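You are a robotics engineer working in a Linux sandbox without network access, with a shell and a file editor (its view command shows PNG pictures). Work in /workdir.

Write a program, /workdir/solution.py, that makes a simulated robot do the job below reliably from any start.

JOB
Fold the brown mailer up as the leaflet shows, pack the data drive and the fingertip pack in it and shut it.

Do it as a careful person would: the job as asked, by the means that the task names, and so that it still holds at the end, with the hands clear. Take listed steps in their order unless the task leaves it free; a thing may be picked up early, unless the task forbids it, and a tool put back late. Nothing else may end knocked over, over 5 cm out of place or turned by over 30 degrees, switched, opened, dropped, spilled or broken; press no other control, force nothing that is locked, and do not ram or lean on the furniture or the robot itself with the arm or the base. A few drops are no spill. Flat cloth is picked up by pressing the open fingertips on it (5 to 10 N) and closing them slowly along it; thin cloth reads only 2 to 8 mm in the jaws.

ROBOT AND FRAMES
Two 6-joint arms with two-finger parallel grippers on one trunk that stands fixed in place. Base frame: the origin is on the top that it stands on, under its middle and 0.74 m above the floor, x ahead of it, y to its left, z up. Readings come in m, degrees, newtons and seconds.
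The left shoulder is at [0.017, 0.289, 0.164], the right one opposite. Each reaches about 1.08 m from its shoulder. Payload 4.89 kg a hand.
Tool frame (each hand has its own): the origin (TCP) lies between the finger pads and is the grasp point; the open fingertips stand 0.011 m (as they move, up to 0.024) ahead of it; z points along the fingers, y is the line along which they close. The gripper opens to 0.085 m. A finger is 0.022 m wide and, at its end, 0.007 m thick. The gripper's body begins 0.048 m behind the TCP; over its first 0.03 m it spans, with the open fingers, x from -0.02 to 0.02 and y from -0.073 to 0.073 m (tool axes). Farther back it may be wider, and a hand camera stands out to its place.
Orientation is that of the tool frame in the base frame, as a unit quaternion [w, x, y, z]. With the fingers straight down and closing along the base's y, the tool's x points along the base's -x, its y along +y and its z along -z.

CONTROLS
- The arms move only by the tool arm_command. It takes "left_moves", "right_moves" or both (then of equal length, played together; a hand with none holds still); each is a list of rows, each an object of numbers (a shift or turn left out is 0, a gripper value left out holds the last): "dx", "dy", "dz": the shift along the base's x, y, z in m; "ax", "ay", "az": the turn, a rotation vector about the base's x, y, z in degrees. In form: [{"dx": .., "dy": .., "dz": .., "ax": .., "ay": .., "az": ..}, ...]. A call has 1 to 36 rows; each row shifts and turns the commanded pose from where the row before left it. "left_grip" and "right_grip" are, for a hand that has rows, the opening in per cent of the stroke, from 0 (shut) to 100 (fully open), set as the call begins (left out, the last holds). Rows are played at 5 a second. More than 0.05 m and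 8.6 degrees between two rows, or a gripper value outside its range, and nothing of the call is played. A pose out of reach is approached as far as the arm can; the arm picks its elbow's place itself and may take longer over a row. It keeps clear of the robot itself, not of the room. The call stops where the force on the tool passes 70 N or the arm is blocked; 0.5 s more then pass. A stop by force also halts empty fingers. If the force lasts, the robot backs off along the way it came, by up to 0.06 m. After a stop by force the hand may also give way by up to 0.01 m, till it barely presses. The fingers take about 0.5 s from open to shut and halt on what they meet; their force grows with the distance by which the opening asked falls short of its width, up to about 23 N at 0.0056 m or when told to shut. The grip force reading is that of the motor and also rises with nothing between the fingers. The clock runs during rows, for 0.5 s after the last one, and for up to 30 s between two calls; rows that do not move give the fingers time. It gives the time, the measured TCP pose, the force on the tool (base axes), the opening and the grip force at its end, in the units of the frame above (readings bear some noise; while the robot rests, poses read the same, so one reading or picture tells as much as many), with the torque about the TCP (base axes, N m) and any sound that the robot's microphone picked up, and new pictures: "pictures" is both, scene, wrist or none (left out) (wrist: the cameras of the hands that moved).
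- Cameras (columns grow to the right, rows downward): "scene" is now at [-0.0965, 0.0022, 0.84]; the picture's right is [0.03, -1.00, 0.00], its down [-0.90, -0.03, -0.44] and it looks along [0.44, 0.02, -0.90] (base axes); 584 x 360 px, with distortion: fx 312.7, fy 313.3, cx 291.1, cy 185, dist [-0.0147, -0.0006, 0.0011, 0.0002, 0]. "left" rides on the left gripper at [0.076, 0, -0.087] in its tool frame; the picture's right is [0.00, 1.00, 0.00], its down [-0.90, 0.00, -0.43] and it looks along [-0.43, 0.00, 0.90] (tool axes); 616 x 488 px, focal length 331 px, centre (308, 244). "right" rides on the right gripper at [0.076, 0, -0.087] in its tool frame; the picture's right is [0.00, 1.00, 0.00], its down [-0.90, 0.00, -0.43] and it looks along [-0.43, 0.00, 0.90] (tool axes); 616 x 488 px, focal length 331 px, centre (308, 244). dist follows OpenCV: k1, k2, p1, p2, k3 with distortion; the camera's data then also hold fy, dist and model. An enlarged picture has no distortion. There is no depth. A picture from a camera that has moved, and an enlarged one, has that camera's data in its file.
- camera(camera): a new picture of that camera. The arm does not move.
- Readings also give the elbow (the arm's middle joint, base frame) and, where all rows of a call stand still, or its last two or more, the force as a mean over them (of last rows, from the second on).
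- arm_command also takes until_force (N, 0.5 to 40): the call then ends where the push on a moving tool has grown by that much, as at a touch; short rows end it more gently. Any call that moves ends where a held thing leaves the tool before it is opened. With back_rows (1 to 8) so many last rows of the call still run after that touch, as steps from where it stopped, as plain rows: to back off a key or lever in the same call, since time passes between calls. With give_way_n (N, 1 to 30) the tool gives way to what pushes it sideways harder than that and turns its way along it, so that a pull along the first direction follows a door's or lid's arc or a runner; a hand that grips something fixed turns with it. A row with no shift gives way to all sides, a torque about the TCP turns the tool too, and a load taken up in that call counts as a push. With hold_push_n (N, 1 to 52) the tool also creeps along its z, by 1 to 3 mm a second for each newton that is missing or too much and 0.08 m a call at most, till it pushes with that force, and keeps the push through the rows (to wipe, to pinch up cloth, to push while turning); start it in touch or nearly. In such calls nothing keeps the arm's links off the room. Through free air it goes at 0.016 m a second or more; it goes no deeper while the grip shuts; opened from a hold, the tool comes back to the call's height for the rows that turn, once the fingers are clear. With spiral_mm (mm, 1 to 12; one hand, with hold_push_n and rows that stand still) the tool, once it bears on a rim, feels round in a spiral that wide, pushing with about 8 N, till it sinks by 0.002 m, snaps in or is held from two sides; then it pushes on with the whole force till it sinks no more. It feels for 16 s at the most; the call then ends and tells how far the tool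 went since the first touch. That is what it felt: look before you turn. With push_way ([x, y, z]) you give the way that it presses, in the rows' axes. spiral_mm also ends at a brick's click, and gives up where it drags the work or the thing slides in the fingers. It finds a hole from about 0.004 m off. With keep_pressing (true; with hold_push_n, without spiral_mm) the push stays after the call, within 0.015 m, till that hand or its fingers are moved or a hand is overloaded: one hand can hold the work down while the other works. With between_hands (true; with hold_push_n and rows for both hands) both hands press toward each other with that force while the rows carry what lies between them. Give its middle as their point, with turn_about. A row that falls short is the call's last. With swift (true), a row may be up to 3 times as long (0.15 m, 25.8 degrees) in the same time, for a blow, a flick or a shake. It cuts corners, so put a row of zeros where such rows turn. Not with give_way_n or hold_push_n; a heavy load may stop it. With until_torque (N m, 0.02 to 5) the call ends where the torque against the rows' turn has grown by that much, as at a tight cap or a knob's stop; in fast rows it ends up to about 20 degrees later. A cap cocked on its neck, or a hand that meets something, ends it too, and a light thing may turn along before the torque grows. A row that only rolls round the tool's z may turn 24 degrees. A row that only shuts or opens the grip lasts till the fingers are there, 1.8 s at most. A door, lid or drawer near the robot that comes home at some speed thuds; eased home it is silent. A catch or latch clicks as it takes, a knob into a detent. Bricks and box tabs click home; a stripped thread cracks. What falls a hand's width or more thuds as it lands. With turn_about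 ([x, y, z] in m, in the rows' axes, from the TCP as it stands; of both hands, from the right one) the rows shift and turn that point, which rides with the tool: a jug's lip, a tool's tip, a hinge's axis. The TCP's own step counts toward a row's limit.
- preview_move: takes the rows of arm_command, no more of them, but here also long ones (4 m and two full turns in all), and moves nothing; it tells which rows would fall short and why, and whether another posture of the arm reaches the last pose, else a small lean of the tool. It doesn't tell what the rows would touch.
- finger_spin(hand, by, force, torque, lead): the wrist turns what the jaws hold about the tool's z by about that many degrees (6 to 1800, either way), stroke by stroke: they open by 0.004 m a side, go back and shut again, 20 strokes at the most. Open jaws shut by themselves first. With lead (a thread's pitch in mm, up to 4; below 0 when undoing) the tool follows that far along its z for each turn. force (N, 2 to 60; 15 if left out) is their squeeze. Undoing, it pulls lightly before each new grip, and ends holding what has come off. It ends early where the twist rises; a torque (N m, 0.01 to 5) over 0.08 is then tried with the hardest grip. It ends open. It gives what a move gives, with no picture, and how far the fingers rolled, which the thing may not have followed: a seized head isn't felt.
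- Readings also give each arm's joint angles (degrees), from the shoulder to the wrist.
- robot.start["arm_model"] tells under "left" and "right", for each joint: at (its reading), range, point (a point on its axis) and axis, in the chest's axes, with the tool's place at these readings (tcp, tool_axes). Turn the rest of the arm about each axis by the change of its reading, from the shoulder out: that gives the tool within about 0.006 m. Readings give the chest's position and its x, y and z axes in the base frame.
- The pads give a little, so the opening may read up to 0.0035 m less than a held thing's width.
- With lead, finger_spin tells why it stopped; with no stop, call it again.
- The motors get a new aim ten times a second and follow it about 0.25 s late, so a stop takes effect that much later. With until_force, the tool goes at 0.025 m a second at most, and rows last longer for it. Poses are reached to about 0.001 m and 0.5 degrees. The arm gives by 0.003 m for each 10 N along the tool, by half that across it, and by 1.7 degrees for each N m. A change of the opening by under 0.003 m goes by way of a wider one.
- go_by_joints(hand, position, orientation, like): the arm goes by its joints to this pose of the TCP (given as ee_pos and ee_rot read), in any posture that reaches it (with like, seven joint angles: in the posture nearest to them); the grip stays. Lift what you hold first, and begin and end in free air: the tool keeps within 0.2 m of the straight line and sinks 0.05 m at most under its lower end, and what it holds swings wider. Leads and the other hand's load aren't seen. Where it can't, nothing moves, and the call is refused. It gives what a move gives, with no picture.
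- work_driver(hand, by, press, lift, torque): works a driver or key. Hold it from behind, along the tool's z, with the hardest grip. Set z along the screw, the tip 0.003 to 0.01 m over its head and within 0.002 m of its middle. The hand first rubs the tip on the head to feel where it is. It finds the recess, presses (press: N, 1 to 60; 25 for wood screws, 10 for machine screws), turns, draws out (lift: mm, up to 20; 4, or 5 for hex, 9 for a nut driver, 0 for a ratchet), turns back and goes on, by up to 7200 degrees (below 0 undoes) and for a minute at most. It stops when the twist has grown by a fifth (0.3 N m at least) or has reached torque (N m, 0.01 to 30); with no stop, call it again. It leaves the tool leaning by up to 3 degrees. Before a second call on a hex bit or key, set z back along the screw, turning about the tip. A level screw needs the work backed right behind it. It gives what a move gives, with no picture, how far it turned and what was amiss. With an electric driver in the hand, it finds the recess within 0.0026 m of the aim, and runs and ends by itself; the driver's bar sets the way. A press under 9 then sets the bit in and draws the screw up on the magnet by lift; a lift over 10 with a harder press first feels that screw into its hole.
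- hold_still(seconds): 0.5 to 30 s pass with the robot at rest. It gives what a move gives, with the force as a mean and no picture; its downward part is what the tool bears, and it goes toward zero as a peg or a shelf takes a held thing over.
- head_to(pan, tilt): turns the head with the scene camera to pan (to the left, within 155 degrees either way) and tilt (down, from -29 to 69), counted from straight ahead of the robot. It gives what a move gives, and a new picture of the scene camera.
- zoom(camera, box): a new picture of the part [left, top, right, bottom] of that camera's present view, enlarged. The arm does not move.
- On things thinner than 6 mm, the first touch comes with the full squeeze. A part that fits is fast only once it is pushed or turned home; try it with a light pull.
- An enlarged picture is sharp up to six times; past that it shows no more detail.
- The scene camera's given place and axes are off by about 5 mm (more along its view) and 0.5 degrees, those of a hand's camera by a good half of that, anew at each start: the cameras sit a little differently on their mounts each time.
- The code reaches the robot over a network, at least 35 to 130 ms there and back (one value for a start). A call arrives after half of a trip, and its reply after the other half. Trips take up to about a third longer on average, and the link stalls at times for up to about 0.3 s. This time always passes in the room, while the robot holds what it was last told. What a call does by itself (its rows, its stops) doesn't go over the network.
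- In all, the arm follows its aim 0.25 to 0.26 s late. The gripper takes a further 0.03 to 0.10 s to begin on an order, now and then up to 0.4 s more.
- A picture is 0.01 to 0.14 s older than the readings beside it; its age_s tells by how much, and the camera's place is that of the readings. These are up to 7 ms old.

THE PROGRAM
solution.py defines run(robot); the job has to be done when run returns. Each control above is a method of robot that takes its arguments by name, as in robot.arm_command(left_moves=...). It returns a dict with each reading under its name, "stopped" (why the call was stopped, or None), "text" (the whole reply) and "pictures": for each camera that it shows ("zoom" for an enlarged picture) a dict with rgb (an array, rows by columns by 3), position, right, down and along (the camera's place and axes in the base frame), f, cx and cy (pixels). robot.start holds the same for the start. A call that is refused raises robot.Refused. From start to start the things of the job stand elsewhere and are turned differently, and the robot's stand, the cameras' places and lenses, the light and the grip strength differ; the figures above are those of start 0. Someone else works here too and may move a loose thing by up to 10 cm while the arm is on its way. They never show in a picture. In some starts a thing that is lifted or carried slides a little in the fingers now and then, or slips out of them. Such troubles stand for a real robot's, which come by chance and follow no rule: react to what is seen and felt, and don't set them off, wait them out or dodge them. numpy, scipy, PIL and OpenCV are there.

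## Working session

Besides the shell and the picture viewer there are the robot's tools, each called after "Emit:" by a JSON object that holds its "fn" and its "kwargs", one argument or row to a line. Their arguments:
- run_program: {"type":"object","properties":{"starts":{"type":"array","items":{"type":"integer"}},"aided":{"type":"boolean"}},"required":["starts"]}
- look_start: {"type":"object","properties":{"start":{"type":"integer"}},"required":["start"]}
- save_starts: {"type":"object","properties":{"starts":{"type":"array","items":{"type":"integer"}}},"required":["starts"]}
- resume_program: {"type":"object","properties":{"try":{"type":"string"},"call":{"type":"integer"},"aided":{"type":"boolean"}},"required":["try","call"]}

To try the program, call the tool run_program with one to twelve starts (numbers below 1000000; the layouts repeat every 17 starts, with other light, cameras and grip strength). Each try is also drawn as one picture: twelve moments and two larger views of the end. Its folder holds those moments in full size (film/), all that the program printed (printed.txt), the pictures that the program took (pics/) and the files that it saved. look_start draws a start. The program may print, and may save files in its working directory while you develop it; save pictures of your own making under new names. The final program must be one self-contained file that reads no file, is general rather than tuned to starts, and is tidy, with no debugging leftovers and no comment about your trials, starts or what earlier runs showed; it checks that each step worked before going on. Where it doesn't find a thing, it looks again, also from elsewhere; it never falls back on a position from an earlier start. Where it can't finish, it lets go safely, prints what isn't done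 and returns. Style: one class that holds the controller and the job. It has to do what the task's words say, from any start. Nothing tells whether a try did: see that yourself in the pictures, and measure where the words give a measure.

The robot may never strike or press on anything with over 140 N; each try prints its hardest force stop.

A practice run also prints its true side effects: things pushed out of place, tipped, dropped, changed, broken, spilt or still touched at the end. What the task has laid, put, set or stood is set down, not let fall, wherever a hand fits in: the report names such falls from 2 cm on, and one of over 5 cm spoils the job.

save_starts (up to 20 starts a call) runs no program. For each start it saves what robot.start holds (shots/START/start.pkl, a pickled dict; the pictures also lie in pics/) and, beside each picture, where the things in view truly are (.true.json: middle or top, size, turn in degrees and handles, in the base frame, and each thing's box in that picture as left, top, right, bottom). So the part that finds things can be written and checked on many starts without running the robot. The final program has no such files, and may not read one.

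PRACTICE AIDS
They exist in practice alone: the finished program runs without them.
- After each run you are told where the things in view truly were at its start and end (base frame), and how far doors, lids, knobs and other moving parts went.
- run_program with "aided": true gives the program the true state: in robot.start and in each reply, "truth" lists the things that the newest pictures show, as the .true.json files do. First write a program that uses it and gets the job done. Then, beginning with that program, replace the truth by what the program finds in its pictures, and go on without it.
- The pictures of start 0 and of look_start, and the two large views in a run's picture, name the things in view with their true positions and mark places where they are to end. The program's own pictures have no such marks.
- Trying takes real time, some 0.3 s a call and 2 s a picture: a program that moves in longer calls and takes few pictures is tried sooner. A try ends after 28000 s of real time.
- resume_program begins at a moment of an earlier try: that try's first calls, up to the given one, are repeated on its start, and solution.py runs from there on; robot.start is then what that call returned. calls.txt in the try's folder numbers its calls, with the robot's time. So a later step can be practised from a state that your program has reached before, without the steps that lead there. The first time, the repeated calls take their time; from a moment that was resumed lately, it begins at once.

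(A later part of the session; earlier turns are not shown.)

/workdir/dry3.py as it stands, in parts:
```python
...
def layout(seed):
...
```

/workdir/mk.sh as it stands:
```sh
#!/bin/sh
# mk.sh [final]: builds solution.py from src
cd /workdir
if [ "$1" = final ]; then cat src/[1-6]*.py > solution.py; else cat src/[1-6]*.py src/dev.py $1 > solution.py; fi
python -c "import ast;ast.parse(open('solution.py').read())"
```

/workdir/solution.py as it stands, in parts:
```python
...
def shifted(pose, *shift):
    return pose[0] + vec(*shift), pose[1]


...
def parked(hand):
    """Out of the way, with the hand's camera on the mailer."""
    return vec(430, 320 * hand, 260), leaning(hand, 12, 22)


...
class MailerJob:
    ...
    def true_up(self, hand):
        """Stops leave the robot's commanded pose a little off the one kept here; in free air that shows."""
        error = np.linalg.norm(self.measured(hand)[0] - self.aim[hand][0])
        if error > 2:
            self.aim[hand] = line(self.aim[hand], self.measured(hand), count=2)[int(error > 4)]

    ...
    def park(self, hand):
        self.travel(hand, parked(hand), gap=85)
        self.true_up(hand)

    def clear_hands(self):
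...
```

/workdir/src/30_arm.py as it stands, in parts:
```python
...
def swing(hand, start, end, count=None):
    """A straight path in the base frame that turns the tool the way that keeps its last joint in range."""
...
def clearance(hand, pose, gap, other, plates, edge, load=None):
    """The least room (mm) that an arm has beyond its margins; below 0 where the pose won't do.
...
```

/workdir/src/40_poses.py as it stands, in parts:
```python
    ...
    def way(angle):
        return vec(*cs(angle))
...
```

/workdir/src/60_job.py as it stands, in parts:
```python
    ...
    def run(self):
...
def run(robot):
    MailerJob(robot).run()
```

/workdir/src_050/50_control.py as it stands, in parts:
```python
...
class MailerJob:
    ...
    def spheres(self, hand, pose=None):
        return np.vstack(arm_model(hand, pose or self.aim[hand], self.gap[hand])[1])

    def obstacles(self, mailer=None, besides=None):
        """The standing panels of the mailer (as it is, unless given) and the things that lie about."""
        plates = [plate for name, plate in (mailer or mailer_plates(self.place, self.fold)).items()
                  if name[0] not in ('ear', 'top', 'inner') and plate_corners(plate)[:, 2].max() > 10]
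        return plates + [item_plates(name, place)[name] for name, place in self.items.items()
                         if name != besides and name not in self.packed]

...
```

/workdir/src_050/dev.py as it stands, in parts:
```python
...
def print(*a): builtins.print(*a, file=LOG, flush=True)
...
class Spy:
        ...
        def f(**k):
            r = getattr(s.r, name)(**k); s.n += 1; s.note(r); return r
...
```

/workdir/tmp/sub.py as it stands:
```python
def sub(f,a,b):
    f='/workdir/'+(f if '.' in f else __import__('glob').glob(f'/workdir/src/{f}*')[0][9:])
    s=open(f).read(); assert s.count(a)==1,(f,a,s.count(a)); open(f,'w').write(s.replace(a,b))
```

Emit:
{"fn": "run_program", "kwargs": {
  "starts": [141,110,143,150,151,152,153,154],
  "aided": true
}}

```text
start 141: the program ran to its end; ended at 730 s after 322 calls; force stops 0; side effects: none; picture: runs/053_start141/film.png
truly, at the start (base frame, m): brown mailer middle [0.227, 0.051, 0.002], turned 108.0 degrees; data drive middle [0.226, -0.377, 0.008], turned 58.0 degrees; brown mailer inside top [0.223, 0.05, 0.003], turned 108.0 degrees; fingertip pack middle [0.207, 0.379, 0.01], turned 145.0 degrees; brown mailer left front ear middle [0.361, -0.048, 0.002], turned to -0.0 degrees (shut 90.0, open 0.0); brown mailer left inner wall middle [0.291, -0.148, 0.002], turned to 0.0 degrees (shut 90.0, open 0.0); brown mailer left wall top middle [0.281, -0.115, 0.002], turned to 0.0 degrees (shut 90.0, open 0.0); brown mailer left outer wall middle [0.27, -0.082, 0.002], turned to 0.0 degrees (shut 90.0, open 0.0); brown mailer front wall middle [0.32, 0.081, 0.002], turned to 0.0 degrees (shut 90.0, open 0.0)
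truly, at the end (base frame, m): brown mailer middle [0.313, 0.003, 0.002], turned 88.0 degrees; brown mailer right wall top middle [0.315, 0.108, 0.064], turned to 92.3 degrees (shut 90.0, open 0.0); brown mailer left wall top middle [0.31, -0.103, 0.064], turned to 94.2 degrees (shut 90.0, open 0.0); brown mailer right outer wall middle [0.315, 0.111, 0.033], turned to 89.6 degrees (shut 90.0, open 0.0); brown mailer left outer wall middle [0.31, -0.106, 0.033], turned to 89.6 degrees (shut 90.0, open 0.0); brown mailer right lid wing middle [0.316, 0.099, 0.039], turned to 92.2 degrees (shut 90.0, open 0.0); brown mailer right inner wall middle [0.315, 0.104, 0.033], turned to 87.1 degrees (shut 90.0, open 0.0); brown mailer left lid wing middle [0.311, -0.092, 0.039], turned to 94.8 degrees (shut 90.0, open 0.0); brown mailer left inner wall middle [0.31, -0.099, 0.033], turned to 85.2 degrees (shut 90.0, open 0.0); brown mailer lid middle [0.312, 0.003, 0.063], turned to 90.1 degrees (shut 90.0, open 0.0); brown mailer front wall middle [0.38, 0.001, 0.033], turned to 88.8 degrees (shut 90.0, open 0.0); brown mailer tuck flap middle [0.377, 0.001, 0.033], turned to 89.5 degrees (shut 90.0, open 0.0); brown mailer back wall middle [0.247, 0.004, 0.033], turned to 91.2 degrees (shut 90.0, open 0.0)
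truly, parts that move: brown mailer left front ear turns from 90 (shut) to 0 (open) degrees: -0 at the start, -4.9 to 152 on the way, 89.6 at the end; brown mailer left inner wall turns from 90 (shut) to 0 (open) degrees: 0 at the start, 0 to 103.2 on the way, 85.2 at the end; brown mailer left wall top turns from 90 (shut) to 0 (open) degrees: 0 at the start, -0.1 to 99.2 on the way, 94.2 at the end; brown mailer left outer wall turns from 90 (shut) to 0 (open) degrees: 0 at the start, -3.5 to 90.4 on the way, 89.6 at the end; brown mailer front wall turns from 90 (shut) to 0 (open) degrees: 0 at the start, 0 to 134.3 on the way, 88.8 at the end; brown mailer right front ear turns from 90 (shut) to 0 (open) degrees: -0 at the start, -0 to 149.9 on the way, 89.6 at the end; brown mailer right outer wall turns from 90 (shut) to 0 (open) degrees: 0 at the start, -1 to 90.4 on the way, 89.6 at the end; brown mailer left back ear turns from 90 (shut) to 0 (open) degrees: 0 at the start, -30.9 to 147.6 on the way, 89.6 at the end

start 110: the program ran to its end; ended at 773 s after 350 calls; force stops 0; side effects: none; picture: runs/053_start110/film.png
truly, at the start (base frame, m): brown mailer middle [0.213, -0.011, 0.002], turned 72.0 degrees; data drive middle [0.203, -0.366, 0.008], turned -79.0 degrees; brown mailer inside top [0.209, -0.01, 0.003], turned 72.0 degrees; fingertip pack middle [0.166, 0.289, 0.01], turned 148.0 degrees; piece of cord middle [-0.016, -0.584, 0.003]
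truly, at the end (base frame, m): brown mailer middle [0.313, -0.001, 0.002], turned 89.0 degrees; brown mailer left wall top middle [0.311, -0.107, 0.064], turned to 93.7 degrees (shut 90.0, open 0.0); brown mailer right wall top middle [0.314, 0.104, 0.064], turned to 93.8 degrees (shut 90.0, open 0.0); brown mailer left outer wall middle [0.311, -0.11, 0.033], turned to 89.6 degrees (shut 90.0, open 0.0); brown mailer right outer wall middle [0.314, 0.107, 0.033], turned to 89.6 degrees (shut 90.0, open 0.0); brown mailer left lid wing middle [0.312, -0.097, 0.04], turned to 92.9 degrees (shut 90.0, open 0.0); brown mailer left inner wall middle [0.311, -0.103, 0.033], turned to 85.6 degrees (shut 90.0, open 0.0); brown mailer right lid wing middle [0.315, 0.095, 0.04], turned to 92.5 degrees (shut 90.0, open 0.0); brown mailer right inner wall middle [0.314, 0.1, 0.033], turned to 85.6 degrees (shut 90.0, open 0.0); brown mailer lid middle [0.313, -0.001, 0.063], turned to 89.9 degrees (shut 90.0, open 0.0); brown mailer tuck flap middle [0.377, -0.002, 0.034], turned to 89.7 degrees (shut 90.0, open 0.0); brown mailer front wall middle [0.38, -0.002, 0.033], turned to 88.2 degrees (shut 90.0, open 0.0); brown mailer back wall middle [0.247, 0.0, 0.033], turned to 91.2 degrees (shut 90.0, open 0.0)
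truly, parts that move: brown mailer right front ear turns from 90 (shut) to 0 (open) degrees: -0 at the start, -0 to 150.4 on the way, 89.6 at the end; brown mailer right inner wall turns from 90 (shut) to 0 (open) degrees: 0 at the start, 0 to 108.9 on the way, 85.6 at the end; brown mailer right wall top turns from 90 (shut) to 0 (open) degrees: 0 at the start, 0 to 98.9 on the way, 93.8 at the end; brown mailer left front ear turns from 90 (shut) to 0 (open) degrees: -0 at the start, -1.8 to 151.5 on the way, 89.6 at the end; brown mailer right outer wall turns from 90 (shut) to 0 (open) degrees: 0 at the start, -0.2 to 90.4 on the way, 89.6 at the end; brown mailer front wall turns from 90 (shut) to 0 (open) degrees: 0 at the start, 0 to 133.8 on the way, 88.2 at the end; brown mailer left outer wall turns from 90 (shut) to 0 (open) degrees: 0 at the start, -2.1 to 90.4 on the way, 89.6 at the end; brown mailer right back ear turns from 90 (shut) to 0 (open) degrees: 0 at the start, -30.2 to 148.9 on the way, 89.6 at the end

start 143: the program ran to its end; ended at 857 s after 374 calls; force stops 0; side effects: none; picture: runs/053_start143/film.png
truly, at the start (base frame, m): brown mailer middle [0.25, 0.056, 0.002], turned 102.0 degrees; data drive middle [0.082, -0.269, 0.008], turned -84.0 degrees; brown mailer inside top [0.246, 0.055, 0.003], turned 102.0 degrees; fingertip pack middle [0.288, 0.358, 0.01], turned -80.0 degrees; brown mailer left front ear middle [0.373, -0.056, 0.002], turned to -0.0 degrees (shut 90.0, open 0.0); brown mailer right front ear middle [0.317, 0.208, 0.002], turned to -0.0 degrees (shut 90.0, open 0.0); brown mailer front wall middle [0.346, 0.077, 0.002], turned to 0.0 degrees (shut 90.0, open 0.0); brown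 mailer left inner wall middle [0.294, -0.148, 0.002], turned to 0.0 degrees (shut 90.0, open 0.0); brown mailer left wall top middle [0.286, -0.115, 0.002], turned to 0.0 degrees (shut 90.0, open 0.0); brown mailer left outer wall middle [0.279, -0.081, 0.002], turned to 0.0 degrees (shut 90.0, open 0.0); brown mailer right wall top middle [0.214, 0.227, 0.002], turned to 0.0 degrees (shut 90.0, open 0.0); brown mailer right inner wall middle [0.207, 0.261, 0.002], turned to 0.0 degrees (shut 90.0, open 0.0); brown mailer right outer wall middle [0.221, 0.193, 0.002], turned to 0.0 degrees (shut 90.0, open 0.0)
truly, at the end (base frame, m): brown mailer middle [0.306, -0.002, 0.002], turned 89.0 degrees; brown mailer right wall top middle [0.308, 0.103, 0.065], turned to 89.2 degrees (shut 90.0, open 0.0); brown mailer left wall top middle [0.304, -0.107, 0.065], turned to 90.5 degrees (shut 90.0, open 0.0); brown mailer right outer wall middle [0.308, 0.107, 0.033], turned to 89.6 degrees (shut 90.0, open 0.0); brown mailer left outer wall middle [0.304, -0.11, 0.033], turned to 89.6 degrees (shut 90.0, open 0.0); brown mailer left lid wing middle [0.305, -0.098, 0.039], turned to 92.4 degrees (shut 90.0, open 0.0); brown mailer right inner wall middle [0.308, 0.099, 0.034], turned to 90.2 degrees (shut 90.0, open 0.0); brown mailer right lid wing middle [0.308, 0.094, 0.039], turned to 93.3 degrees (shut 90.0, open 0.0); brown mailer left inner wall middle [0.304, -0.103, 0.033], turned to 88.8 degrees (shut 90.0, open 0.0); brown mailer front wall middle [0.373, -0.003, 0.033], turned to 88.6 degrees (shut 90.0, open 0.0); brown mailer lid middle [0.306, -0.002, 0.063], turned to 90.6 degrees (shut 90.0, open 0.0); brown mailer tuck flap middle [0.37, -0.003, 0.032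], turned to 89.1 degrees (shut 90.0, open 0.0); brown mailer back wall middle [0.24, -0.001, 0.033], turned to 91.2 degrees (shut 90.0, open 0.0)
truly, parts that move: brown mailer left front ear turns from 90 (shut) to 0 (open) degrees: -0 at the start, -2.2 to 150.6 on the way, 89.6 at the end; brown mailer right front ear turns from 90 (shut) to 0 (open) degrees: -0 at the start, -0 to 151.6 on the way, 89.6 at the end; brown mailer front wall turns from 90 (shut) to 0 (open) degrees: 0 at the start, -0.2 to 134.3 on the way, 88.6 at the end; brown mailer left inner wall turns from 90 (shut) to 0 (open) degrees: 0 at the start, 0 to 109.7 on the way, 88.8 at the end; brown mailer left wall top turns from 90 (shut) to 0 (open) degrees: 0 at the start, -0.1 to 99.5 on the way, 90.5 at the end; brown mailer left outer wall turns from 90 (shut) to 0 (open) degrees: 0 at the start, -3.6 to 90.4 on the way, 89.6 at the end; brown mailer right wall top turns from 90 (shut) to 0 (open) degrees: 0 at the start, 0 to 99.4 on the way, 89.2 at the end; brown mailer right inner wall turns from 90 (shut) to 0 (open) degrees: 0 at the start, 0 to 110.1 on the way, 90.2 at the end

start 150: the program ran to its end; ended at 692 s after 319 calls; force stops 0; side effects: none; picture: runs/053_start150/film.png
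truly, at the start (base frame, m): brown mailer middle [0.258, 0.024, 0.002], turned 106.0 degrees; data drive middle [0.272, -0.331, 0.008], turned 65.0 degrees; brown mailer inside top [0.254, 0.023, 0.003], turned 106.0 degrees; fingertip pack middle [0.284, 0.338, 0.01], turned -145.0 degrees; brown mailer right front ear middle [0.315, 0.18, 0.002], turned to -0.0 degrees (shut 90.0, open 0.0); brown mailer left front ear middle [0.388, -0.08, 0.002], turned to -0.0 degrees (shut 90.0, open 0.0); brown mailer left inner wall middle [0.315, -0.177, 0.002], turned to 0.0 degrees (shut 90.0, open 0.0); brown mailer left wall top middle [0.306, -0.144, 0.002], turned to 0.0 degrees (shut 90.0, open 0.0); brown mailer left outer wall middle [0.296, -0.111, 0.002], turned to 0.0 degrees (shut 90.0, open 0.0); brown mailer front wall middle [0.352, 0.051, 0.002], turned to 0.0 degrees (shut 90.0, open 0.0); brown mailer right wall top middle [0.211, 0.193, 0.002], turned to 0.0 degrees (shut 90.0, open 0.0); brown mailer right inner wall middle [0.202, 0.226, 0.002], turned to 0.0 degrees (shut 90.0, open 0.0); brown mailer right outer wall middle [0.221, 0.159, 0.002], turned to 0.0 degrees (shut 90.0, open 0.0)
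truly, at the end (base frame, m): brown mailer middle [0.316, 0.002, 0.002], turned 90.0 degrees; brown mailer right wall top middle [0.316, 0.107, 0.064], turned to 93.5 degrees (shut 90.0, open 0.0); brown mailer left wall top middle [0.315, -0.103, 0.065], turned to 87.0 degrees (shut 90.0, open 0.0); brown mailer right outer wall middle [0.316, 0.11, 0.033], turned to 89.6 degrees (shut 90.0, open 0.0); brown mailer left outer wall middle [0.315, -0.107, 0.033], turned to 89.6 degrees (shut 90.0, open 0.0); brown mailer right lid wing middle [0.317, 0.098, 0.04], turned to 92.1 degrees (shut 90.0, open 0.0); brown mailer right inner wall middle [0.316, 0.103, 0.033], turned to 85.8 degrees (shut 90.0, open 0.0); brown mailer left lid wing middle [0.316, -0.094, 0.04], turned to 91.6 degrees (shut 90.0, open 0.0); brown mailer left inner wall middle [0.315, -0.099, 0.034], turned to 92.4 degrees (shut 90.0, open 0.0); brown mailer lid middle [0.315, 0.002, 0.063], turned to 89.8 degrees (shut 90.0, open 0.0); brown mailer tuck flap middle [0.38, 0.002, 0.034], turned to 89.8 degrees (shut 90.0, open 0.0); brown mailer front wall middle [0.383, 0.002, 0.033], turned to 88.5 degrees (shut 90.0, open 0.0); brown mailer back wall middle [0.25, 0.002, 0.033], turned to 91.2 degrees (shut 90.0, open 0.0)
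truly, parts that move: brown mailer right front ear turns from 90 (shut) to 0 (open) degrees: -0 at the start, -0 to 152.9 on the way, 89.6 at the end; brown mailer left front ear turns from 90 (shut) to 0 (open) degrees: -0 at the start, -4.1 to 150.5 on the way, 89.6 at the end; brown mailer left inner wall turns from 90 (shut) to 0 (open) degrees: 0 at the start, 0 to 109.8 on the way, 92.4 at the end; brown mailer left wall top turns from 90 (shut) to 0 (open) degrees: 0 at the start, -0.1 to 99.2 on the way, 87 at the end; brown mailer left outer wall turns from 90 (shut) to 0 (open) degrees: 0 at the start, -2.8 to 90.4 on the way, 89.6 at the end; brown mailer front wall turns from 90 (shut) to 0 (open) degrees: 0 at the start, 0 to 134.3 on the way, 88.5 at the end; brown mailer right wall top turns from 90 (shut) to 0 (open) degrees: 0 at the start, 0 to 99.1 on the way, 93.5 at the end; brown mailer right inner wall turns from 90 (shut) to 0 (open) degrees: 0 at the start, 0 to 109.6 on the way, 85.8 at the end

start 151: the program ran to its end; ended at 775 s after 361 calls; force stops 0; side effects: none; picture: runs/053_start151/film.png
truly, at the start (base frame, m): brown mailer middle [0.281, 0.009, 0.002], turned 118.0 degrees; data drive middle [0.227, -0.351, 0.008], turned 53.0 degrees; brown mailer inside top [0.277, 0.007, 0.003], turned 118.0 degrees; fingertip pack middle [0.2, 0.316, 0.01], turned -92.0 degrees; brown mailer left inner wall middle [0.378, -0.176, 0.002], turned to 0.0 degrees (shut 90.0, open 0.0); brown mailer left front ear middle [0.429, -0.065, 0.002], turned to -0.0 degrees (shut 90.0, open 0.0); brown mailer left wall top middle [0.362, -0.146, 0.002], turned to 0.0 degrees (shut 90.0, open 0.0); brown mailer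 left outer wall middle [0.346, -0.115, 0.002], turned to 0.0 degrees (shut 90.0, open 0.0); brown mailer front wall middle [0.367, 0.055, 0.002], turned to 0.0 degrees (shut 90.0, open 0.0); brown mailer right front ear middle [0.303, 0.174, 0.002], turned to -0.0 degrees (shut 90.0, open 0.0); brown mailer left back ear middle [0.258, -0.155, 0.002], turned to 0.0 degrees (shut 90.0, open 0.0); brown mailer right outer wall middle [0.215, 0.133, 0.002], turned to 0.0 degrees (shut 90.0, open 0.0); brown mailer right wall top middle [0.199, 0.164, 0.002], turned to 0.0 degrees (shut 90.0, open 0.0); brown mailer right inner wall middle [0.183, 0.194, 0.002], turned to 0.0 degrees (shut 90.0, open 0.0); brown mailer left lid wing middle [0.163, -0.189, 0.002], turned to 0.0 degrees (shut 90.0, open 0.0); brown mailer back wall middle [0.194, -0.037, 0.002], turned to -0.0 degrees (shut 90.0, open 0.0)
truly, at the end (base frame, m): brown mailer middle [0.371, -0.002, 0.002], turned 89.0 degrees; brown mailer left wall top middle [0.368, -0.107, 0.064], turned to 91.0 degrees (shut 90.0, open 0.0); brown mailer right wall top middle [0.373, 0.103, 0.064], turned to 93.8 degrees (shut 90.0, open 0.0); brown mailer right outer wall middle [0.373, 0.107, 0.033], turned to 89.6 degrees (shut 90.0, open 0.0); brown mailer left outer wall middle [0.368, -0.11, 0.033], turned to 89.6 degrees (shut 90.0, open 0.0); brown mailer left lid wing middle [0.369, -0.098, 0.04], turned to 92.6 degrees (shut 90.0, open 0.0); brown mailer right lid wing middle [0.374, 0.094, 0.04], turned to 92.1 degrees (shut 90.0, open 0.0); brown mailer left inner wall middle [0.368, -0.103, 0.033], turned to 88.3 degrees (shut 90.0, open 0.0); brown mailer right inner wall middle [0.373, 0.1, 0.033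], turned to 85.5 degrees (shut 90.0, open 0.0); brown mailer lid middle [0.37, -0.002, 0.063], turned to 89.9 degrees (shut 90.0, open 0.0); brown mailer tuck flap middle [0.435, -0.003, 0.034], turned to 89.7 degrees (shut 90.0, open 0.0); brown mailer front wall middle [0.438, -0.004, 0.033], turned to 88.4 degrees (shut 90.0, open 0.0); brown mailer back wall middle [0.305, 0.0, 0.033], turned to 91.2 degrees (shut 90.0, open 0.0)
truly, parts that move: brown mailer left inner wall turns from 90 (shut) to 0 (open) degrees: 0 at the start, 0 to 108.8 on the way, 88.3 at the end; brown mailer left front ear turns from 90 (shut) to 0 (open) degrees: -0 at the start, -4.3 to 152.7 on the way, 89.6 at the end; brown mailer left wall top turns from 90 (shut) to 0 (open) degrees: 0 at the start, -0.1 to 98.3 on the way, 91 at the end; brown mailer left outer wall turns from 90 (shut) to 0 (open) degrees: 0 at the start, -2.3 to 90.4 on the way, 89.6 at the end; brown mailer front wall turns from 90 (shut) to 0 (open) degrees: 0 at the start, -0.7 to 133.6 on the way, 88.4 at the end; brown mailer right front ear turns from 90 (shut) to 0 (open) degrees: -0 at the start, -0 to 153 on the way, 89.6 at the end; brown mailer left back ear turns from 90 (shut) to 0 (open) degrees: 0 at the start, -30.2 to 144.4 on the way, 89.6 at the end; brown mailer right outer wall turns from 90 (shut) to 0 (open) degrees: 0 at the start, 0 to 90.4 on the way, 89.6 at the end

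start 152: the program ran to its end; ended at 710 s after 321 calls; force stops 0; side effects: none; picture: runs/053_start152/film.png
truly, at the start (base frame, m): brown mailer middle [0.255, -0.044, 0.002], turned 102.0 degrees; data drive middle [0.276, -0.39, 0.008], turned 60.0 degrees; brown mailer inside top [0.251, -0.045, 0.003], turned 102.0 degrees; fingertip pack middle [0.19, 0.277, 0.01], turned -52.0 degrees; brown mailer right front ear middle [0.321, 0.108, 0.002], turned to -0.0 degrees (shut 90.0, open 0.0); brown mailer front wall middle [0.351, -0.023, 0.002], turned to 0.0 degrees (shut 90.0, open 0.0); brown mailer left front ear middle [0.378, -0.155, 0.002], turned to -0.0 degrees (shut 90.0, open 0.0); brown mailer left inner wall middle [0.3, -0.248, 0.002], turned to 0.0 degrees (shut 90.0, open 0.0); brown mailer right outer wall middle [0.225, 0.093, 0.002], turned to 0.0 degrees (shut 90.0, open 0.0); brown mailer right wall top middle [0.218, 0.127, 0.002], turned to 0.0 degrees (shut 90.0, open 0.0); brown mailer left wall top middle [0.292, -0.215, 0.002], turned to 0.0 degrees (shut 90.0, open 0.0); brown mailer right inner wall middle [0.211, 0.16, 0.002], turned to 0.0 degrees (shut 90.0, open 0.0); brown mailer left outer wall middle [0.285, -0.181, 0.002], turned to 0.0 degrees (shut 90.0, open 0.0)
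truly, at the end (base frame, m): brown mailer middle [0.308, 0.004, 0.002], turned 90.0 degrees; brown mailer right wall top middle [0.308, 0.109, 0.065], turned to 89.1 degrees (shut 90.0, open 0.0); brown mailer left wall top middle [0.308, -0.102, 0.064], turned to 93.6 degrees (shut 90.0, open 0.0); brown mailer right outer wall middle [0.308, 0.112, 0.033], turned to 89.6 degrees (shut 90.0, open 0.0); brown mailer right lid wing middle [0.309, 0.099, 0.04], turned to 93.2 degrees (shut 90.0, open 0.0); brown mailer right inner wall middle [0.308, 0.105, 0.034], turned to 90.2 degrees (shut 90.0, open 0.0); brown mailer left outer wall middle [0.308, -0.105, 0.033], turned to 89.6 degrees (shut 90.0, open 0.0); brown mailer left lid wing middle [0.309, -0.092, 0.04], turned to 93.5 degrees (shut 90.0, open 0.0); brown mailer left inner wall middle [0.308, -0.098, 0.033], turned to 85.7 degrees (shut 90.0, open 0.0); brown mailer lid middle [0.308, 0.004, 0.064], turned to 89.4 degrees (shut 90.0, open 0.0); brown mailer tuck flap middle [0.372, 0.004, 0.035], turned to 90.2 degrees (shut 90.0, open 0.0); brown mailer front wall middle [0.375, 0.004, 0.033], turned to 88.5 degrees (shut 90.0, open 0.0); brown mailer back wall middle [0.242, 0.003, 0.033], turned to 91.2 degrees (shut 90.0, open 0.0)
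truly, parts that move: brown mailer right front ear turns from 90 (shut) to 0 (open) degrees: -0 at the start, -0 to 150.6 on the way, 89.6 at the end; brown mailer front wall turns from 90 (shut) to 0 (open) degrees: 0 at the start, 0 to 133.3 on the way, 88.5 at the end; brown mailer left front ear turns from 90 (shut) to 0 (open) degrees: -0 at the start, -3.1 to 150.4 on the way, 89.6 at the end; brown mailer left inner wall turns from 90 (shut) to 0 (open) degrees: 0 at the start, 0 to 109.6 on the way, 85.7 at the end; brown mailer right outer wall turns from 90 (shut) to 0 (open) degrees: 0 at the start, -0.4 to 90.4 on the way, 89.6 at the end; brown mailer right wall top turns from 90 (shut) to 0 (open) degrees: 0 at the start, 0 to 99.2 on the way, 89.1 at the end; brown mailer left wall top turns from 90 (shut) to 0 (open) degrees: 0 at the start, -0.1 to 99 on the way, 93.6 at the end; brown mailer right inner wall turns from 90 (shut) to 0 (open) degrees: 0 at the start, 0 to 109.3 on the way, 90.2 at the end

start 153: the program ran to its end; ended at 694 s after 321 calls; force stops 0; side effects: none; picture: runs/053_start153/film.png
truly, at the start (base frame, m): brown mailer middle [0.309, -0.043, 0.002], turned 115.0 degrees; data drive middle [0.298, -0.397, 0.008], turned 86.0 degrees; brown mailer inside top [0.305, -0.045, 0.003], turned 115.0 degrees; fingertip pack middle [0.193, 0.295, 0.01], turned -58.0 degrees; brown mailer left inner wall middle [0.398, -0.232, 0.002], turned to 0.0 degrees (shut 90.0, open 0.0); brown mailer right front ear middle [0.338, 0.12, 0.002], turned to -0.0 degrees (shut 90.0, open 0.0); brown mailer front wall middle [0.397, -0.001, 0.002], turned to 0.0 degrees (shut 90.0, open 0.0); brown mailer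 left wall top middle [0.383, -0.201, 0.002], turned to 0.0 degrees (shut 90.0, open 0.0); brown mailer left front ear middle [0.454, -0.124, 0.002], turned to -0.0 degrees (shut 90.0, open 0.0); brown mailer left outer wall middle [0.368, -0.17, 0.002], turned to 0.0 degrees (shut 90.0, open 0.0)
truly, at the end (base frame, m): brown mailer middle [0.365, -0.003, 0.002], turned 89.0 degrees; brown mailer left wall top middle [0.364, -0.108, 0.064], turned to 92.9 degrees (shut 90.0, open 0.0); brown mailer right wall top middle [0.366, 0.102, 0.065], turned to 89.2 degrees (shut 90.0, open 0.0); brown mailer left outer wall middle [0.364, -0.112, 0.033], turned to 89.6 degrees (shut 90.0, open 0.0); brown mailer right outer wall middle [0.366, 0.106, 0.033], turned to 89.6 degrees (shut 90.0, open 0.0); brown mailer left lid wing middle [0.365, -0.099, 0.039], turned to 92.4 degrees (shut 90.0, open 0.0); brown mailer left inner wall middle [0.364, -0.104, 0.033], turned to 86.5 degrees (shut 90.0, open 0.0); brown mailer right inner wall middle [0.366, 0.098, 0.034], turned to 90.1 degrees (shut 90.0, open 0.0); brown mailer right lid wing middle [0.367, 0.093, 0.039], turned to 92.1 degrees (shut 90.0, open 0.0); brown mailer lid middle [0.365, -0.003, 0.062], turned to 90.8 degrees (shut 90.0, open 0.0); brown mailer front wall middle [0.432, -0.004, 0.033], turned to 88.9 degrees (shut 90.0, open 0.0); brown mailer tuck flap middle [0.429, -0.004, 0.032], turned to 88.8 degrees (shut 90.0, open 0.0); brown mailer back wall middle [0.299, -0.002, 0.033], turned to 91.2 degrees (shut 90.0, open 0.0)
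truly, parts that move: brown mailer left inner wall turns from 90 (shut) to 0 (open) degrees: 0 at the start, 0 to 109 on the way, 86.5 at the end; brown mailer right front ear turns from 90 (shut) to 0 (open) degrees: -0 at the start, -0.2 to 149.1 on the way, 89.6 at the end; brown mailer front wall turns from 90 (shut) to 0 (open) degrees: 0 at the start, -0.6 to 134.4 on the way, 88.9 at the end; brown mailer left wall top turns from 90 (shut) to 0 (open) degrees: 0 at the start, 0 to 99.3 on the way, 92.9 at the end; brown mailer left front ear turns from 90 (shut) to 0 (open) degrees: -0 at the start, -1 to 154 on the way, 89.6 at the end; brown mailer left outer wall turns from 90 (shut) to 0 (open) degrees: 0 at the start, -2.7 to 90.4 on the way, 89.6 at the end; brown mailer left back ear turns from 90 (shut) to 0 (open) degrees: 0 at the start, -33.7 to 145.4 on the way, 89.6 at the end; brown mailer right outer wall turns from 90 (shut) to 0 (open) degrees: 0 at the start, 0 to 90.4 on the way, 89.6 at the end

start 154: the program ran to its end; ended at 870 s after 402 calls; force stops 0; side effects: none; picture: runs/053_start154/film.png
truly, at the start (base frame, m): brown mailer middle [0.269, 0.108, 0.002], turned 76.0 degrees; data drive middle [0.294, -0.283, 0.008], turned 77.0 degrees; brown mailer inside top [0.265, 0.109, 0.003], turned 76.0 degrees; fingertip pack middle [0.216, 0.434, 0.01], turned -118.0 degrees; brown mailer left front ear middle [0.33, -0.046, 0.002], turned to -0.0 degrees (shut 90.0, open 0.0); brown mailer front wall middle [0.364, 0.084, 0.002], turned to 0.0 degrees (shut 90.0, open 0.0); brown mailer right front ear middle [0.396, 0.215, 0.002], turned to -0.0 degrees (shut 90.0, open 0.0); brown mailer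 left outer wall middle [0.235, -0.027, 0.002], turned to 0.0 degrees (shut 90.0, open 0.0); brown mailer left wall top middle [0.226, -0.061, 0.002], turned to 0.0 degrees (shut 90.0, open 0.0); brown mailer left inner wall middle [0.218, -0.094, 0.002], turned to 0.0 degrees (shut 90.0, open 0.0)
truly, at the end (base frame, m): brown mailer middle [0.367, 0.0, 0.002], turned 89.0 degrees; brown mailer left wall top middle [0.366, -0.105, 0.064], turned to 94.5 degrees (shut 90.0, open 0.0); brown mailer right wall top middle [0.369, 0.105, 0.065], turned to 87.5 degrees (shut 90.0, open 0.0); brown mailer left outer wall middle [0.366, -0.109, 0.033], turned to 89.6 degrees (shut 90.0, open 0.0); brown mailer right outer wall middle [0.369, 0.108, 0.033], turned to 89.6 degrees (shut 90.0, open 0.0); brown mailer left lid wing middle [0.367, -0.096, 0.04], turned to 92.7 degrees (shut 90.0, open 0.0); brown mailer right lid wing middle [0.37, 0.096, 0.04], turned to 91.3 degrees (shut 90.0, open 0.0); brown mailer left inner wall middle [0.366, -0.102, 0.033], turned to 84.9 degrees (shut 90.0, open 0.0); brown mailer right inner wall middle [0.369, 0.101, 0.034], turned to 91.8 degrees (shut 90.0, open 0.0); brown mailer lid middle [0.367, 0.0, 0.063], turned to 89.8 degrees (shut 90.0, open 0.0); brown mailer tuck flap middle [0.431, -0.001, 0.034], turned to 89.8 degrees (shut 90.0, open 0.0); brown mailer front wall middle [0.435, -0.001, 0.033], turned to 88.7 degrees (shut 90.0, open 0.0); brown mailer back wall middle [0.302, 0.001, 0.033], turned to 91.2 degrees (shut 90.0, open 0.0)
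truly, parts that move: brown mailer left front ear turns from 90 (shut) to 0 (open) degrees: -0 at the start, -0.3 to 150.4 on the way, 89.6 at the end; brown mailer front wall turns from 90 (shut) to 0 (open) degrees: 0 at the start, 0 to 134.6 on the way, 88.7 at the end; brown mailer right front ear turns from 90 (shut) to 0 (open) degrees: -0 at the start, -2.6 to 151.3 on the way, 89.6 at the end; brown mailer left outer wall turns from 90 (shut) to 0 (open) degrees: 0 at the start, -0.7 to 90.4 on the way, 89.6 at the end; brown mailer left wall top turns from 90 (shut) to 0 (open) degrees: 0 at the start, 0 to 98.7 on the way, 94.5 at the end; brown mailer left inner wall turns from 90 (shut) to 0 (open) degrees: 0 at the start, 0 to 105.3 on the way, 84.9 at the end; brown mailer right outer wall turns from 90 (shut) to 0 (open) degrees: 0 at the start, -2.2 to 90.4 on the way, 89.6 at the end; brown mailer right wall top turns from 90 (shut) to 0 (open) degrees: 0 at the start, 0 to 98.4 on the way, 87.5 at the end
```

```bash
cd /workdir; for d in runs/053_*; do echo "== $d $(grep -o 'grip [0-9.]*' $d/log.txt) | $(grep -E ' L (fold_end_walls|close_side|side_locked)' $d/log.txt | grep -oE '(BW[0-9]+|be[+-]-?[0-9]+|T[+-][0-9]+)' | tr '\n' ' ' | cut -c1-120)"; grep -E "While|leant|JAM|thud|Not done|inside" $d/log.txt | cut -c1-170; done; cut -c1-300 tmp/d3_a.txt | grep -c " ok "; grep BAD tmp/d3_a.txt | cut -c1-600
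```

```text
== runs/053_start110 grip 16.8 | be--13 BW85 be-86 BW76 T-80 be-90 BW86 T-95 be+88 T+80 T+95 
#237 535s inside data [ -3. -35.] (array([283., -34.,  11.]), 180.0, 0)
#260 589s inside fing [-6. 32.] (array([287.,  34.,  13.]), 180.0, 0)
== runs/053_start141 grip 18.4 | be--13 BW85 be-86 BW77 T-80 be-90 BW86 T-95 be+90 T+80 T+93 
#208 492s inside data [ -3. -34.] (array([289., -35.,  11.]), 0.0, 0)
#231 546s inside fing [-7. 40.] (array([289.,  37.,  13.]), 180.0, 0)
== runs/053_start143 grip 28.5 | be-3 be--21 BW88 be-86 BW79 T-79 be-90 BW86 T-91 be+89 T+79 T+89 
#260 621s inside data [ -0. -41.] (array([285., -40.,  11.]), 180.0, 0)
#283 672s inside fing [-4. 37.] (array([290.,  36.,  13.]), 0.0, 0)
== runs/053_start150 grip 21.0 | be-3 be--18 BW86 be-86 BW76 T-80 be-90 BW86 T-87 be+88 T+80 T+94 
#208 474s inside data [-10. -33.] (array([281., -32.,  11.]), 0.0, 0)
#229 511s inside fing [-7. 38.] (array([288.,  38.,  13.]), 180.0, 0)
== runs/053_start151 grip 16.8 | be--13 BW85 be-82 BW75 T-80 be-90 BW86 T-92 be+87 T+79 be+90 T+94 
While packing the data drive: stopped in row 5 (right hand): the held thing left the tool; the commanded pose is now the measured one
#229 509s inside data None (array([ 282., -298.,    8.]), 116.0, 0)
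#248 543s inside data [ -4. -35.] (array([337., -36.,  11.]), 180.0, 0)
#271 595s inside fing [-6. 33.] (array([338.,  32.,  13.]), -1.0, 0)
== runs/053_start152 grip 19.5 | be--18 BW87 be-85 BW79 T-80 be-90 BW86 T-94 be+90 T+80 T+89 
#207 477s inside data [ -7. -36.] (array([279., -34.,  11.]), 0.0, 0)
#230 530s inside fing [-4. 35.] (array([289.,  38.,  13.]), -1.0, 0)
== runs/053_start153 grip 27.2 | be--15 BW85 BW80 be-83 BW74 T-80 be-90 BW85 T-94 be+88 T+80 T+89 
#209 467s inside data [ -4. -37.] (array([336., -37.,  11.]), -1.0, 0)
#232 519s inside fing [-5. 36.] (array([342.,  35.,  13.]), 0.0, 0)
== runs/053_start154 grip 26.8 | be+-13 BW85 BW80 be+85 BW74 T+79 be+90 BW86 T+88 be-87 T-80 T-95 
While folding the front and back walls: a finger meets something on the way down to the fingertip pack
#258 571s f transfer:1189 heard: thud | stopped in row 26 (right hand): the held thing left the tool
While packing the data drive: stopped in row 26 (right hand): the held thing left the tool; the commanded pose is now the measured one
#270 595s inside data None (array([ 291., -228.,    8.]), 113.0, 180)
#289 631s inside data [ -3. -35.] (array([338., -35.,  11.]), 180.0, 180)
#312 684s inside fing [-4. 34.] (array([342.,  32.,  13.]), 180.0, 0)
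42
300 BAD 438 [285.  -4. -15.] [ 268. -395.   -8.] [251. 334.  20.] side 1 y -30 n46 way []; d:R(25, 180, 0, 0)t0->[339. -35.   0.]; f:L(25, 0, 0, 0)t0->[339.  35.   0.]; MOVED to [324.  59.  12.] in find_lid cpu 8 While shutting the lid: the left arm finds no free way  
311 BAD 388 [235.   5.  12.] [  61. -276. -150.] [278. 390.  35.] side 1 y -90 n63 way []; d:R(48, 0, 18, 0)t180->[ 300. -405.    0.]; MOVED to [ 285. -104.  -82.] in fold_end_walls; side 1 y -90 n10 way []; d:R(25, 180, 0, 0)t0->[289. -35.   0.]; f:L(25, 0, 0, 0)t0->[289.  35.   0.] cpu 17 While folding the front and back walls: the blank is not at the edge of the table  
329 BAD 338 [200. -76.  29.] [ 229. -369. -143.] [116. 263. 132.] side -1 y 60 n48 way []; MOVED to [251. -82. -13.] in hold_front_wall cpu 14 Not done: closing the second side wall, packing the data drive, packing the fingertip pack, folding the left wing, folding the right wing, shutting the lid While closing the second side wall: the right arm finds no free way While letting go: the right arm finds no free way  
```

```bash
cd /workdir; cat > tmp/dbg.py <<'E'
import sys
seeds=sys.argv[1:]; sys.argv=['x']
exec(open('dry3.py').read().split("if __name__=='__main__':\n  for seed")[0])
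class D4(D3):
    def travel(s,hand,goal,gap=None):
        if s.way(hand,goal) is None:
            st=[f.name for f in traceback.extract_stack() if f.filename=='job'][-3:]
            sur=(85,s.spheres(-hand),s.obstacles(),s.edge)
            print('NOWAY',st,hand,s.aim[hand][0],goal[0],'start',round(clearance(hand,s.aim[hand],*sur)),'noplates',round(clearance(hand,s.aim[hand],85,s.spheres(-hand),[],s.edge)),'goal',round(clearance(hand,goal,*sur)),round(clearance(hand,goal,85,s.spheres(-hand),[],s.edge)),'other',s.aim[-hand][0],s.place)
            print([round(clearance(hand,p,*sur)) for p in swing(hand,s.aim[hand],goal)])
        super().travel(hand,goal,gap)
D3=D4
for seed in seeds:
    j=layout(int(seed)); j.run(); print(j.notes)
E
FAST=1 python tmp/dbg.py 300 329 2>&1 | cut -c1-330
```

```text
NOWAY ['attempt', 'shut_lid', 'tuck_in'] 1 [430. 320. 260.] [173. 126. 246.] start 96 noplates 96 goal -22 -22 other [338.  62. 180.] [324.  59.  12.]
[96, 96, 96, 96, 72, 48, 28, 3, -18, -32, -38, -35, -22]
While shutting the lid: the left arm finds no free way
The mailer is folded, packed and shut.
['side 1 y -30 n46 way []', 'd:R(25, 180, 0, 0)t0->[339. -35.   0.]', 'f:L(25, 0, 0, 0)t0->[339.  35.   0.]', 'MOVED to [324.  59.  12.] in find_lid']
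While closing the second side wall: the mailer is not where it was
NOWAY ['attempt', 'clear_hands', 'park'] -1 [325. -92. 197.] [ 430. -320.  260.] start 70 noplates 96 goal -7 96 other [430. 320. 260.] [251. -82. -13.]
[85, 85, 71, 58, 44, 32, 21, 11, 3, -3, -7]
While closing the second side wall: the right arm finds no free way
NOWAY ['attempt', 'clear_hands', 'park'] -1 [326. -92. 267.] [ 430. -320.  260.] start 88 noplates 96 goal -7 96 other [430. 320. 260.] [251. -82. -13.]
[96, 85, 71, 58, 44, 32, 21, 11, 3, -3, -7]
While closing the second side wall: the right arm finds no free way
NOWAY ['<lambda>', 'clear_hands', 'park'] -1 [326. -92. 267.] [ 430. -320.  260.] start 88 noplates 96 goal -7 96 other [430. 320. 260.] [251. -82. -13.]
[96, 85, 71, 58, 44, 32, 21, 11, 3, -3, -7]
While letting go: the right arm finds no free way
Not done: closing the second side wall, packing the data drive, packing the fingertip pack, folding the left wing, folding the right wing, shutting the lid
['side -1 y 60 n48 way []', 'MOVED to [251. -82. -13.] in hold_front_wall']
```

```bash
cd /workdir; python - <<'E'
exec(open('tmp/sub.py').read())
sub('50','''        self.travel(hand, parked(hand), gap=85)
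        self.true_up(hand)
''','''        """Out of the way; further out if the mailer has come too near the usual place."""
        goal = parked(hand)
        self.travel(hand, goal if self.way(hand, goal) else shifted(goal, 90, hand * 60, 70), gap=85)
        self.true_up(hand)
''')
E
python tmp/dbg.py 329 2>&1 | cut -c1-330; python dry3.py 329 330 | cut -c1-500;  ./mk.sh final; cp -r src src_054; cp solution.py tmp/final_054.py; grep -n -i -E "truth|open\(|pickle|start [0-9]|debug" solution.py; wc solution.py; (FAST=1 nohup python dry3.py 345 420 > tmp/d3_b.txt 2>&1 &)
```

```text
While closing the second side wall: the mailer is not where it was
NOWAY ['attempt', 'clear_hands', 'park'] -1 [325. -92. 197.] [ 520. -380.  330.] start 70 noplates 96 goal -9 96 other [430. 320. 260.] [251. -82. -13.]
[93, 81, 66, 51, 38, 26, 15, 6, 0, -5, -8, -9]
While closing the second side wall: the right arm finds no free way
NOWAY ['attempt', 'clear_hands', 'park'] -1 [326. -92. 267.] [ 520. -380.  330.] start 88 noplates 96 goal -9 96 other [430. 320. 260.] [251. -82. -13.]
[96, 81, 66, 51, 38, 26, 15, 7, 0, -5, -8, -9]
While closing the second side wall: the right arm finds no free way
NOWAY ['<lambda>', 'clear_hands', 'park'] -1 [326. -92. 267.] [ 520. -380.  330.] start 88 noplates 96 goal -9 96 other [430. 320. 260.] [251. -82. -13.]
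[96, 81, 66, 51, 38, 26, 15, 7, 0, -5, -8, -9]
While letting go: the right arm finds no free way
Not done: closing the second side wall, packing the data drive, packing the fingertip pack, folding the left wing, folding the right wing, shutting the lid
['side -1 y 60 n48 way []', 'MOVED to [251. -82. -13.] in hold_front_wall']
329 BAD 338 [200. -76.  29.] [ 229. -369. -143.] [116. 263. 132.] side -1 y 60 n48 way []; MOVED to [251. -82. -13.] in hold_front_wall cpu 29 Not done: closing the second side wall, packing the data drive, packing the fingertip pack, folding the left wing, folding the right wing, shutting the lid While closing the second side wall: the right arm finds no free way While letting go: the right arm finds no free way  
 1687 10098 81665 solution.py
```

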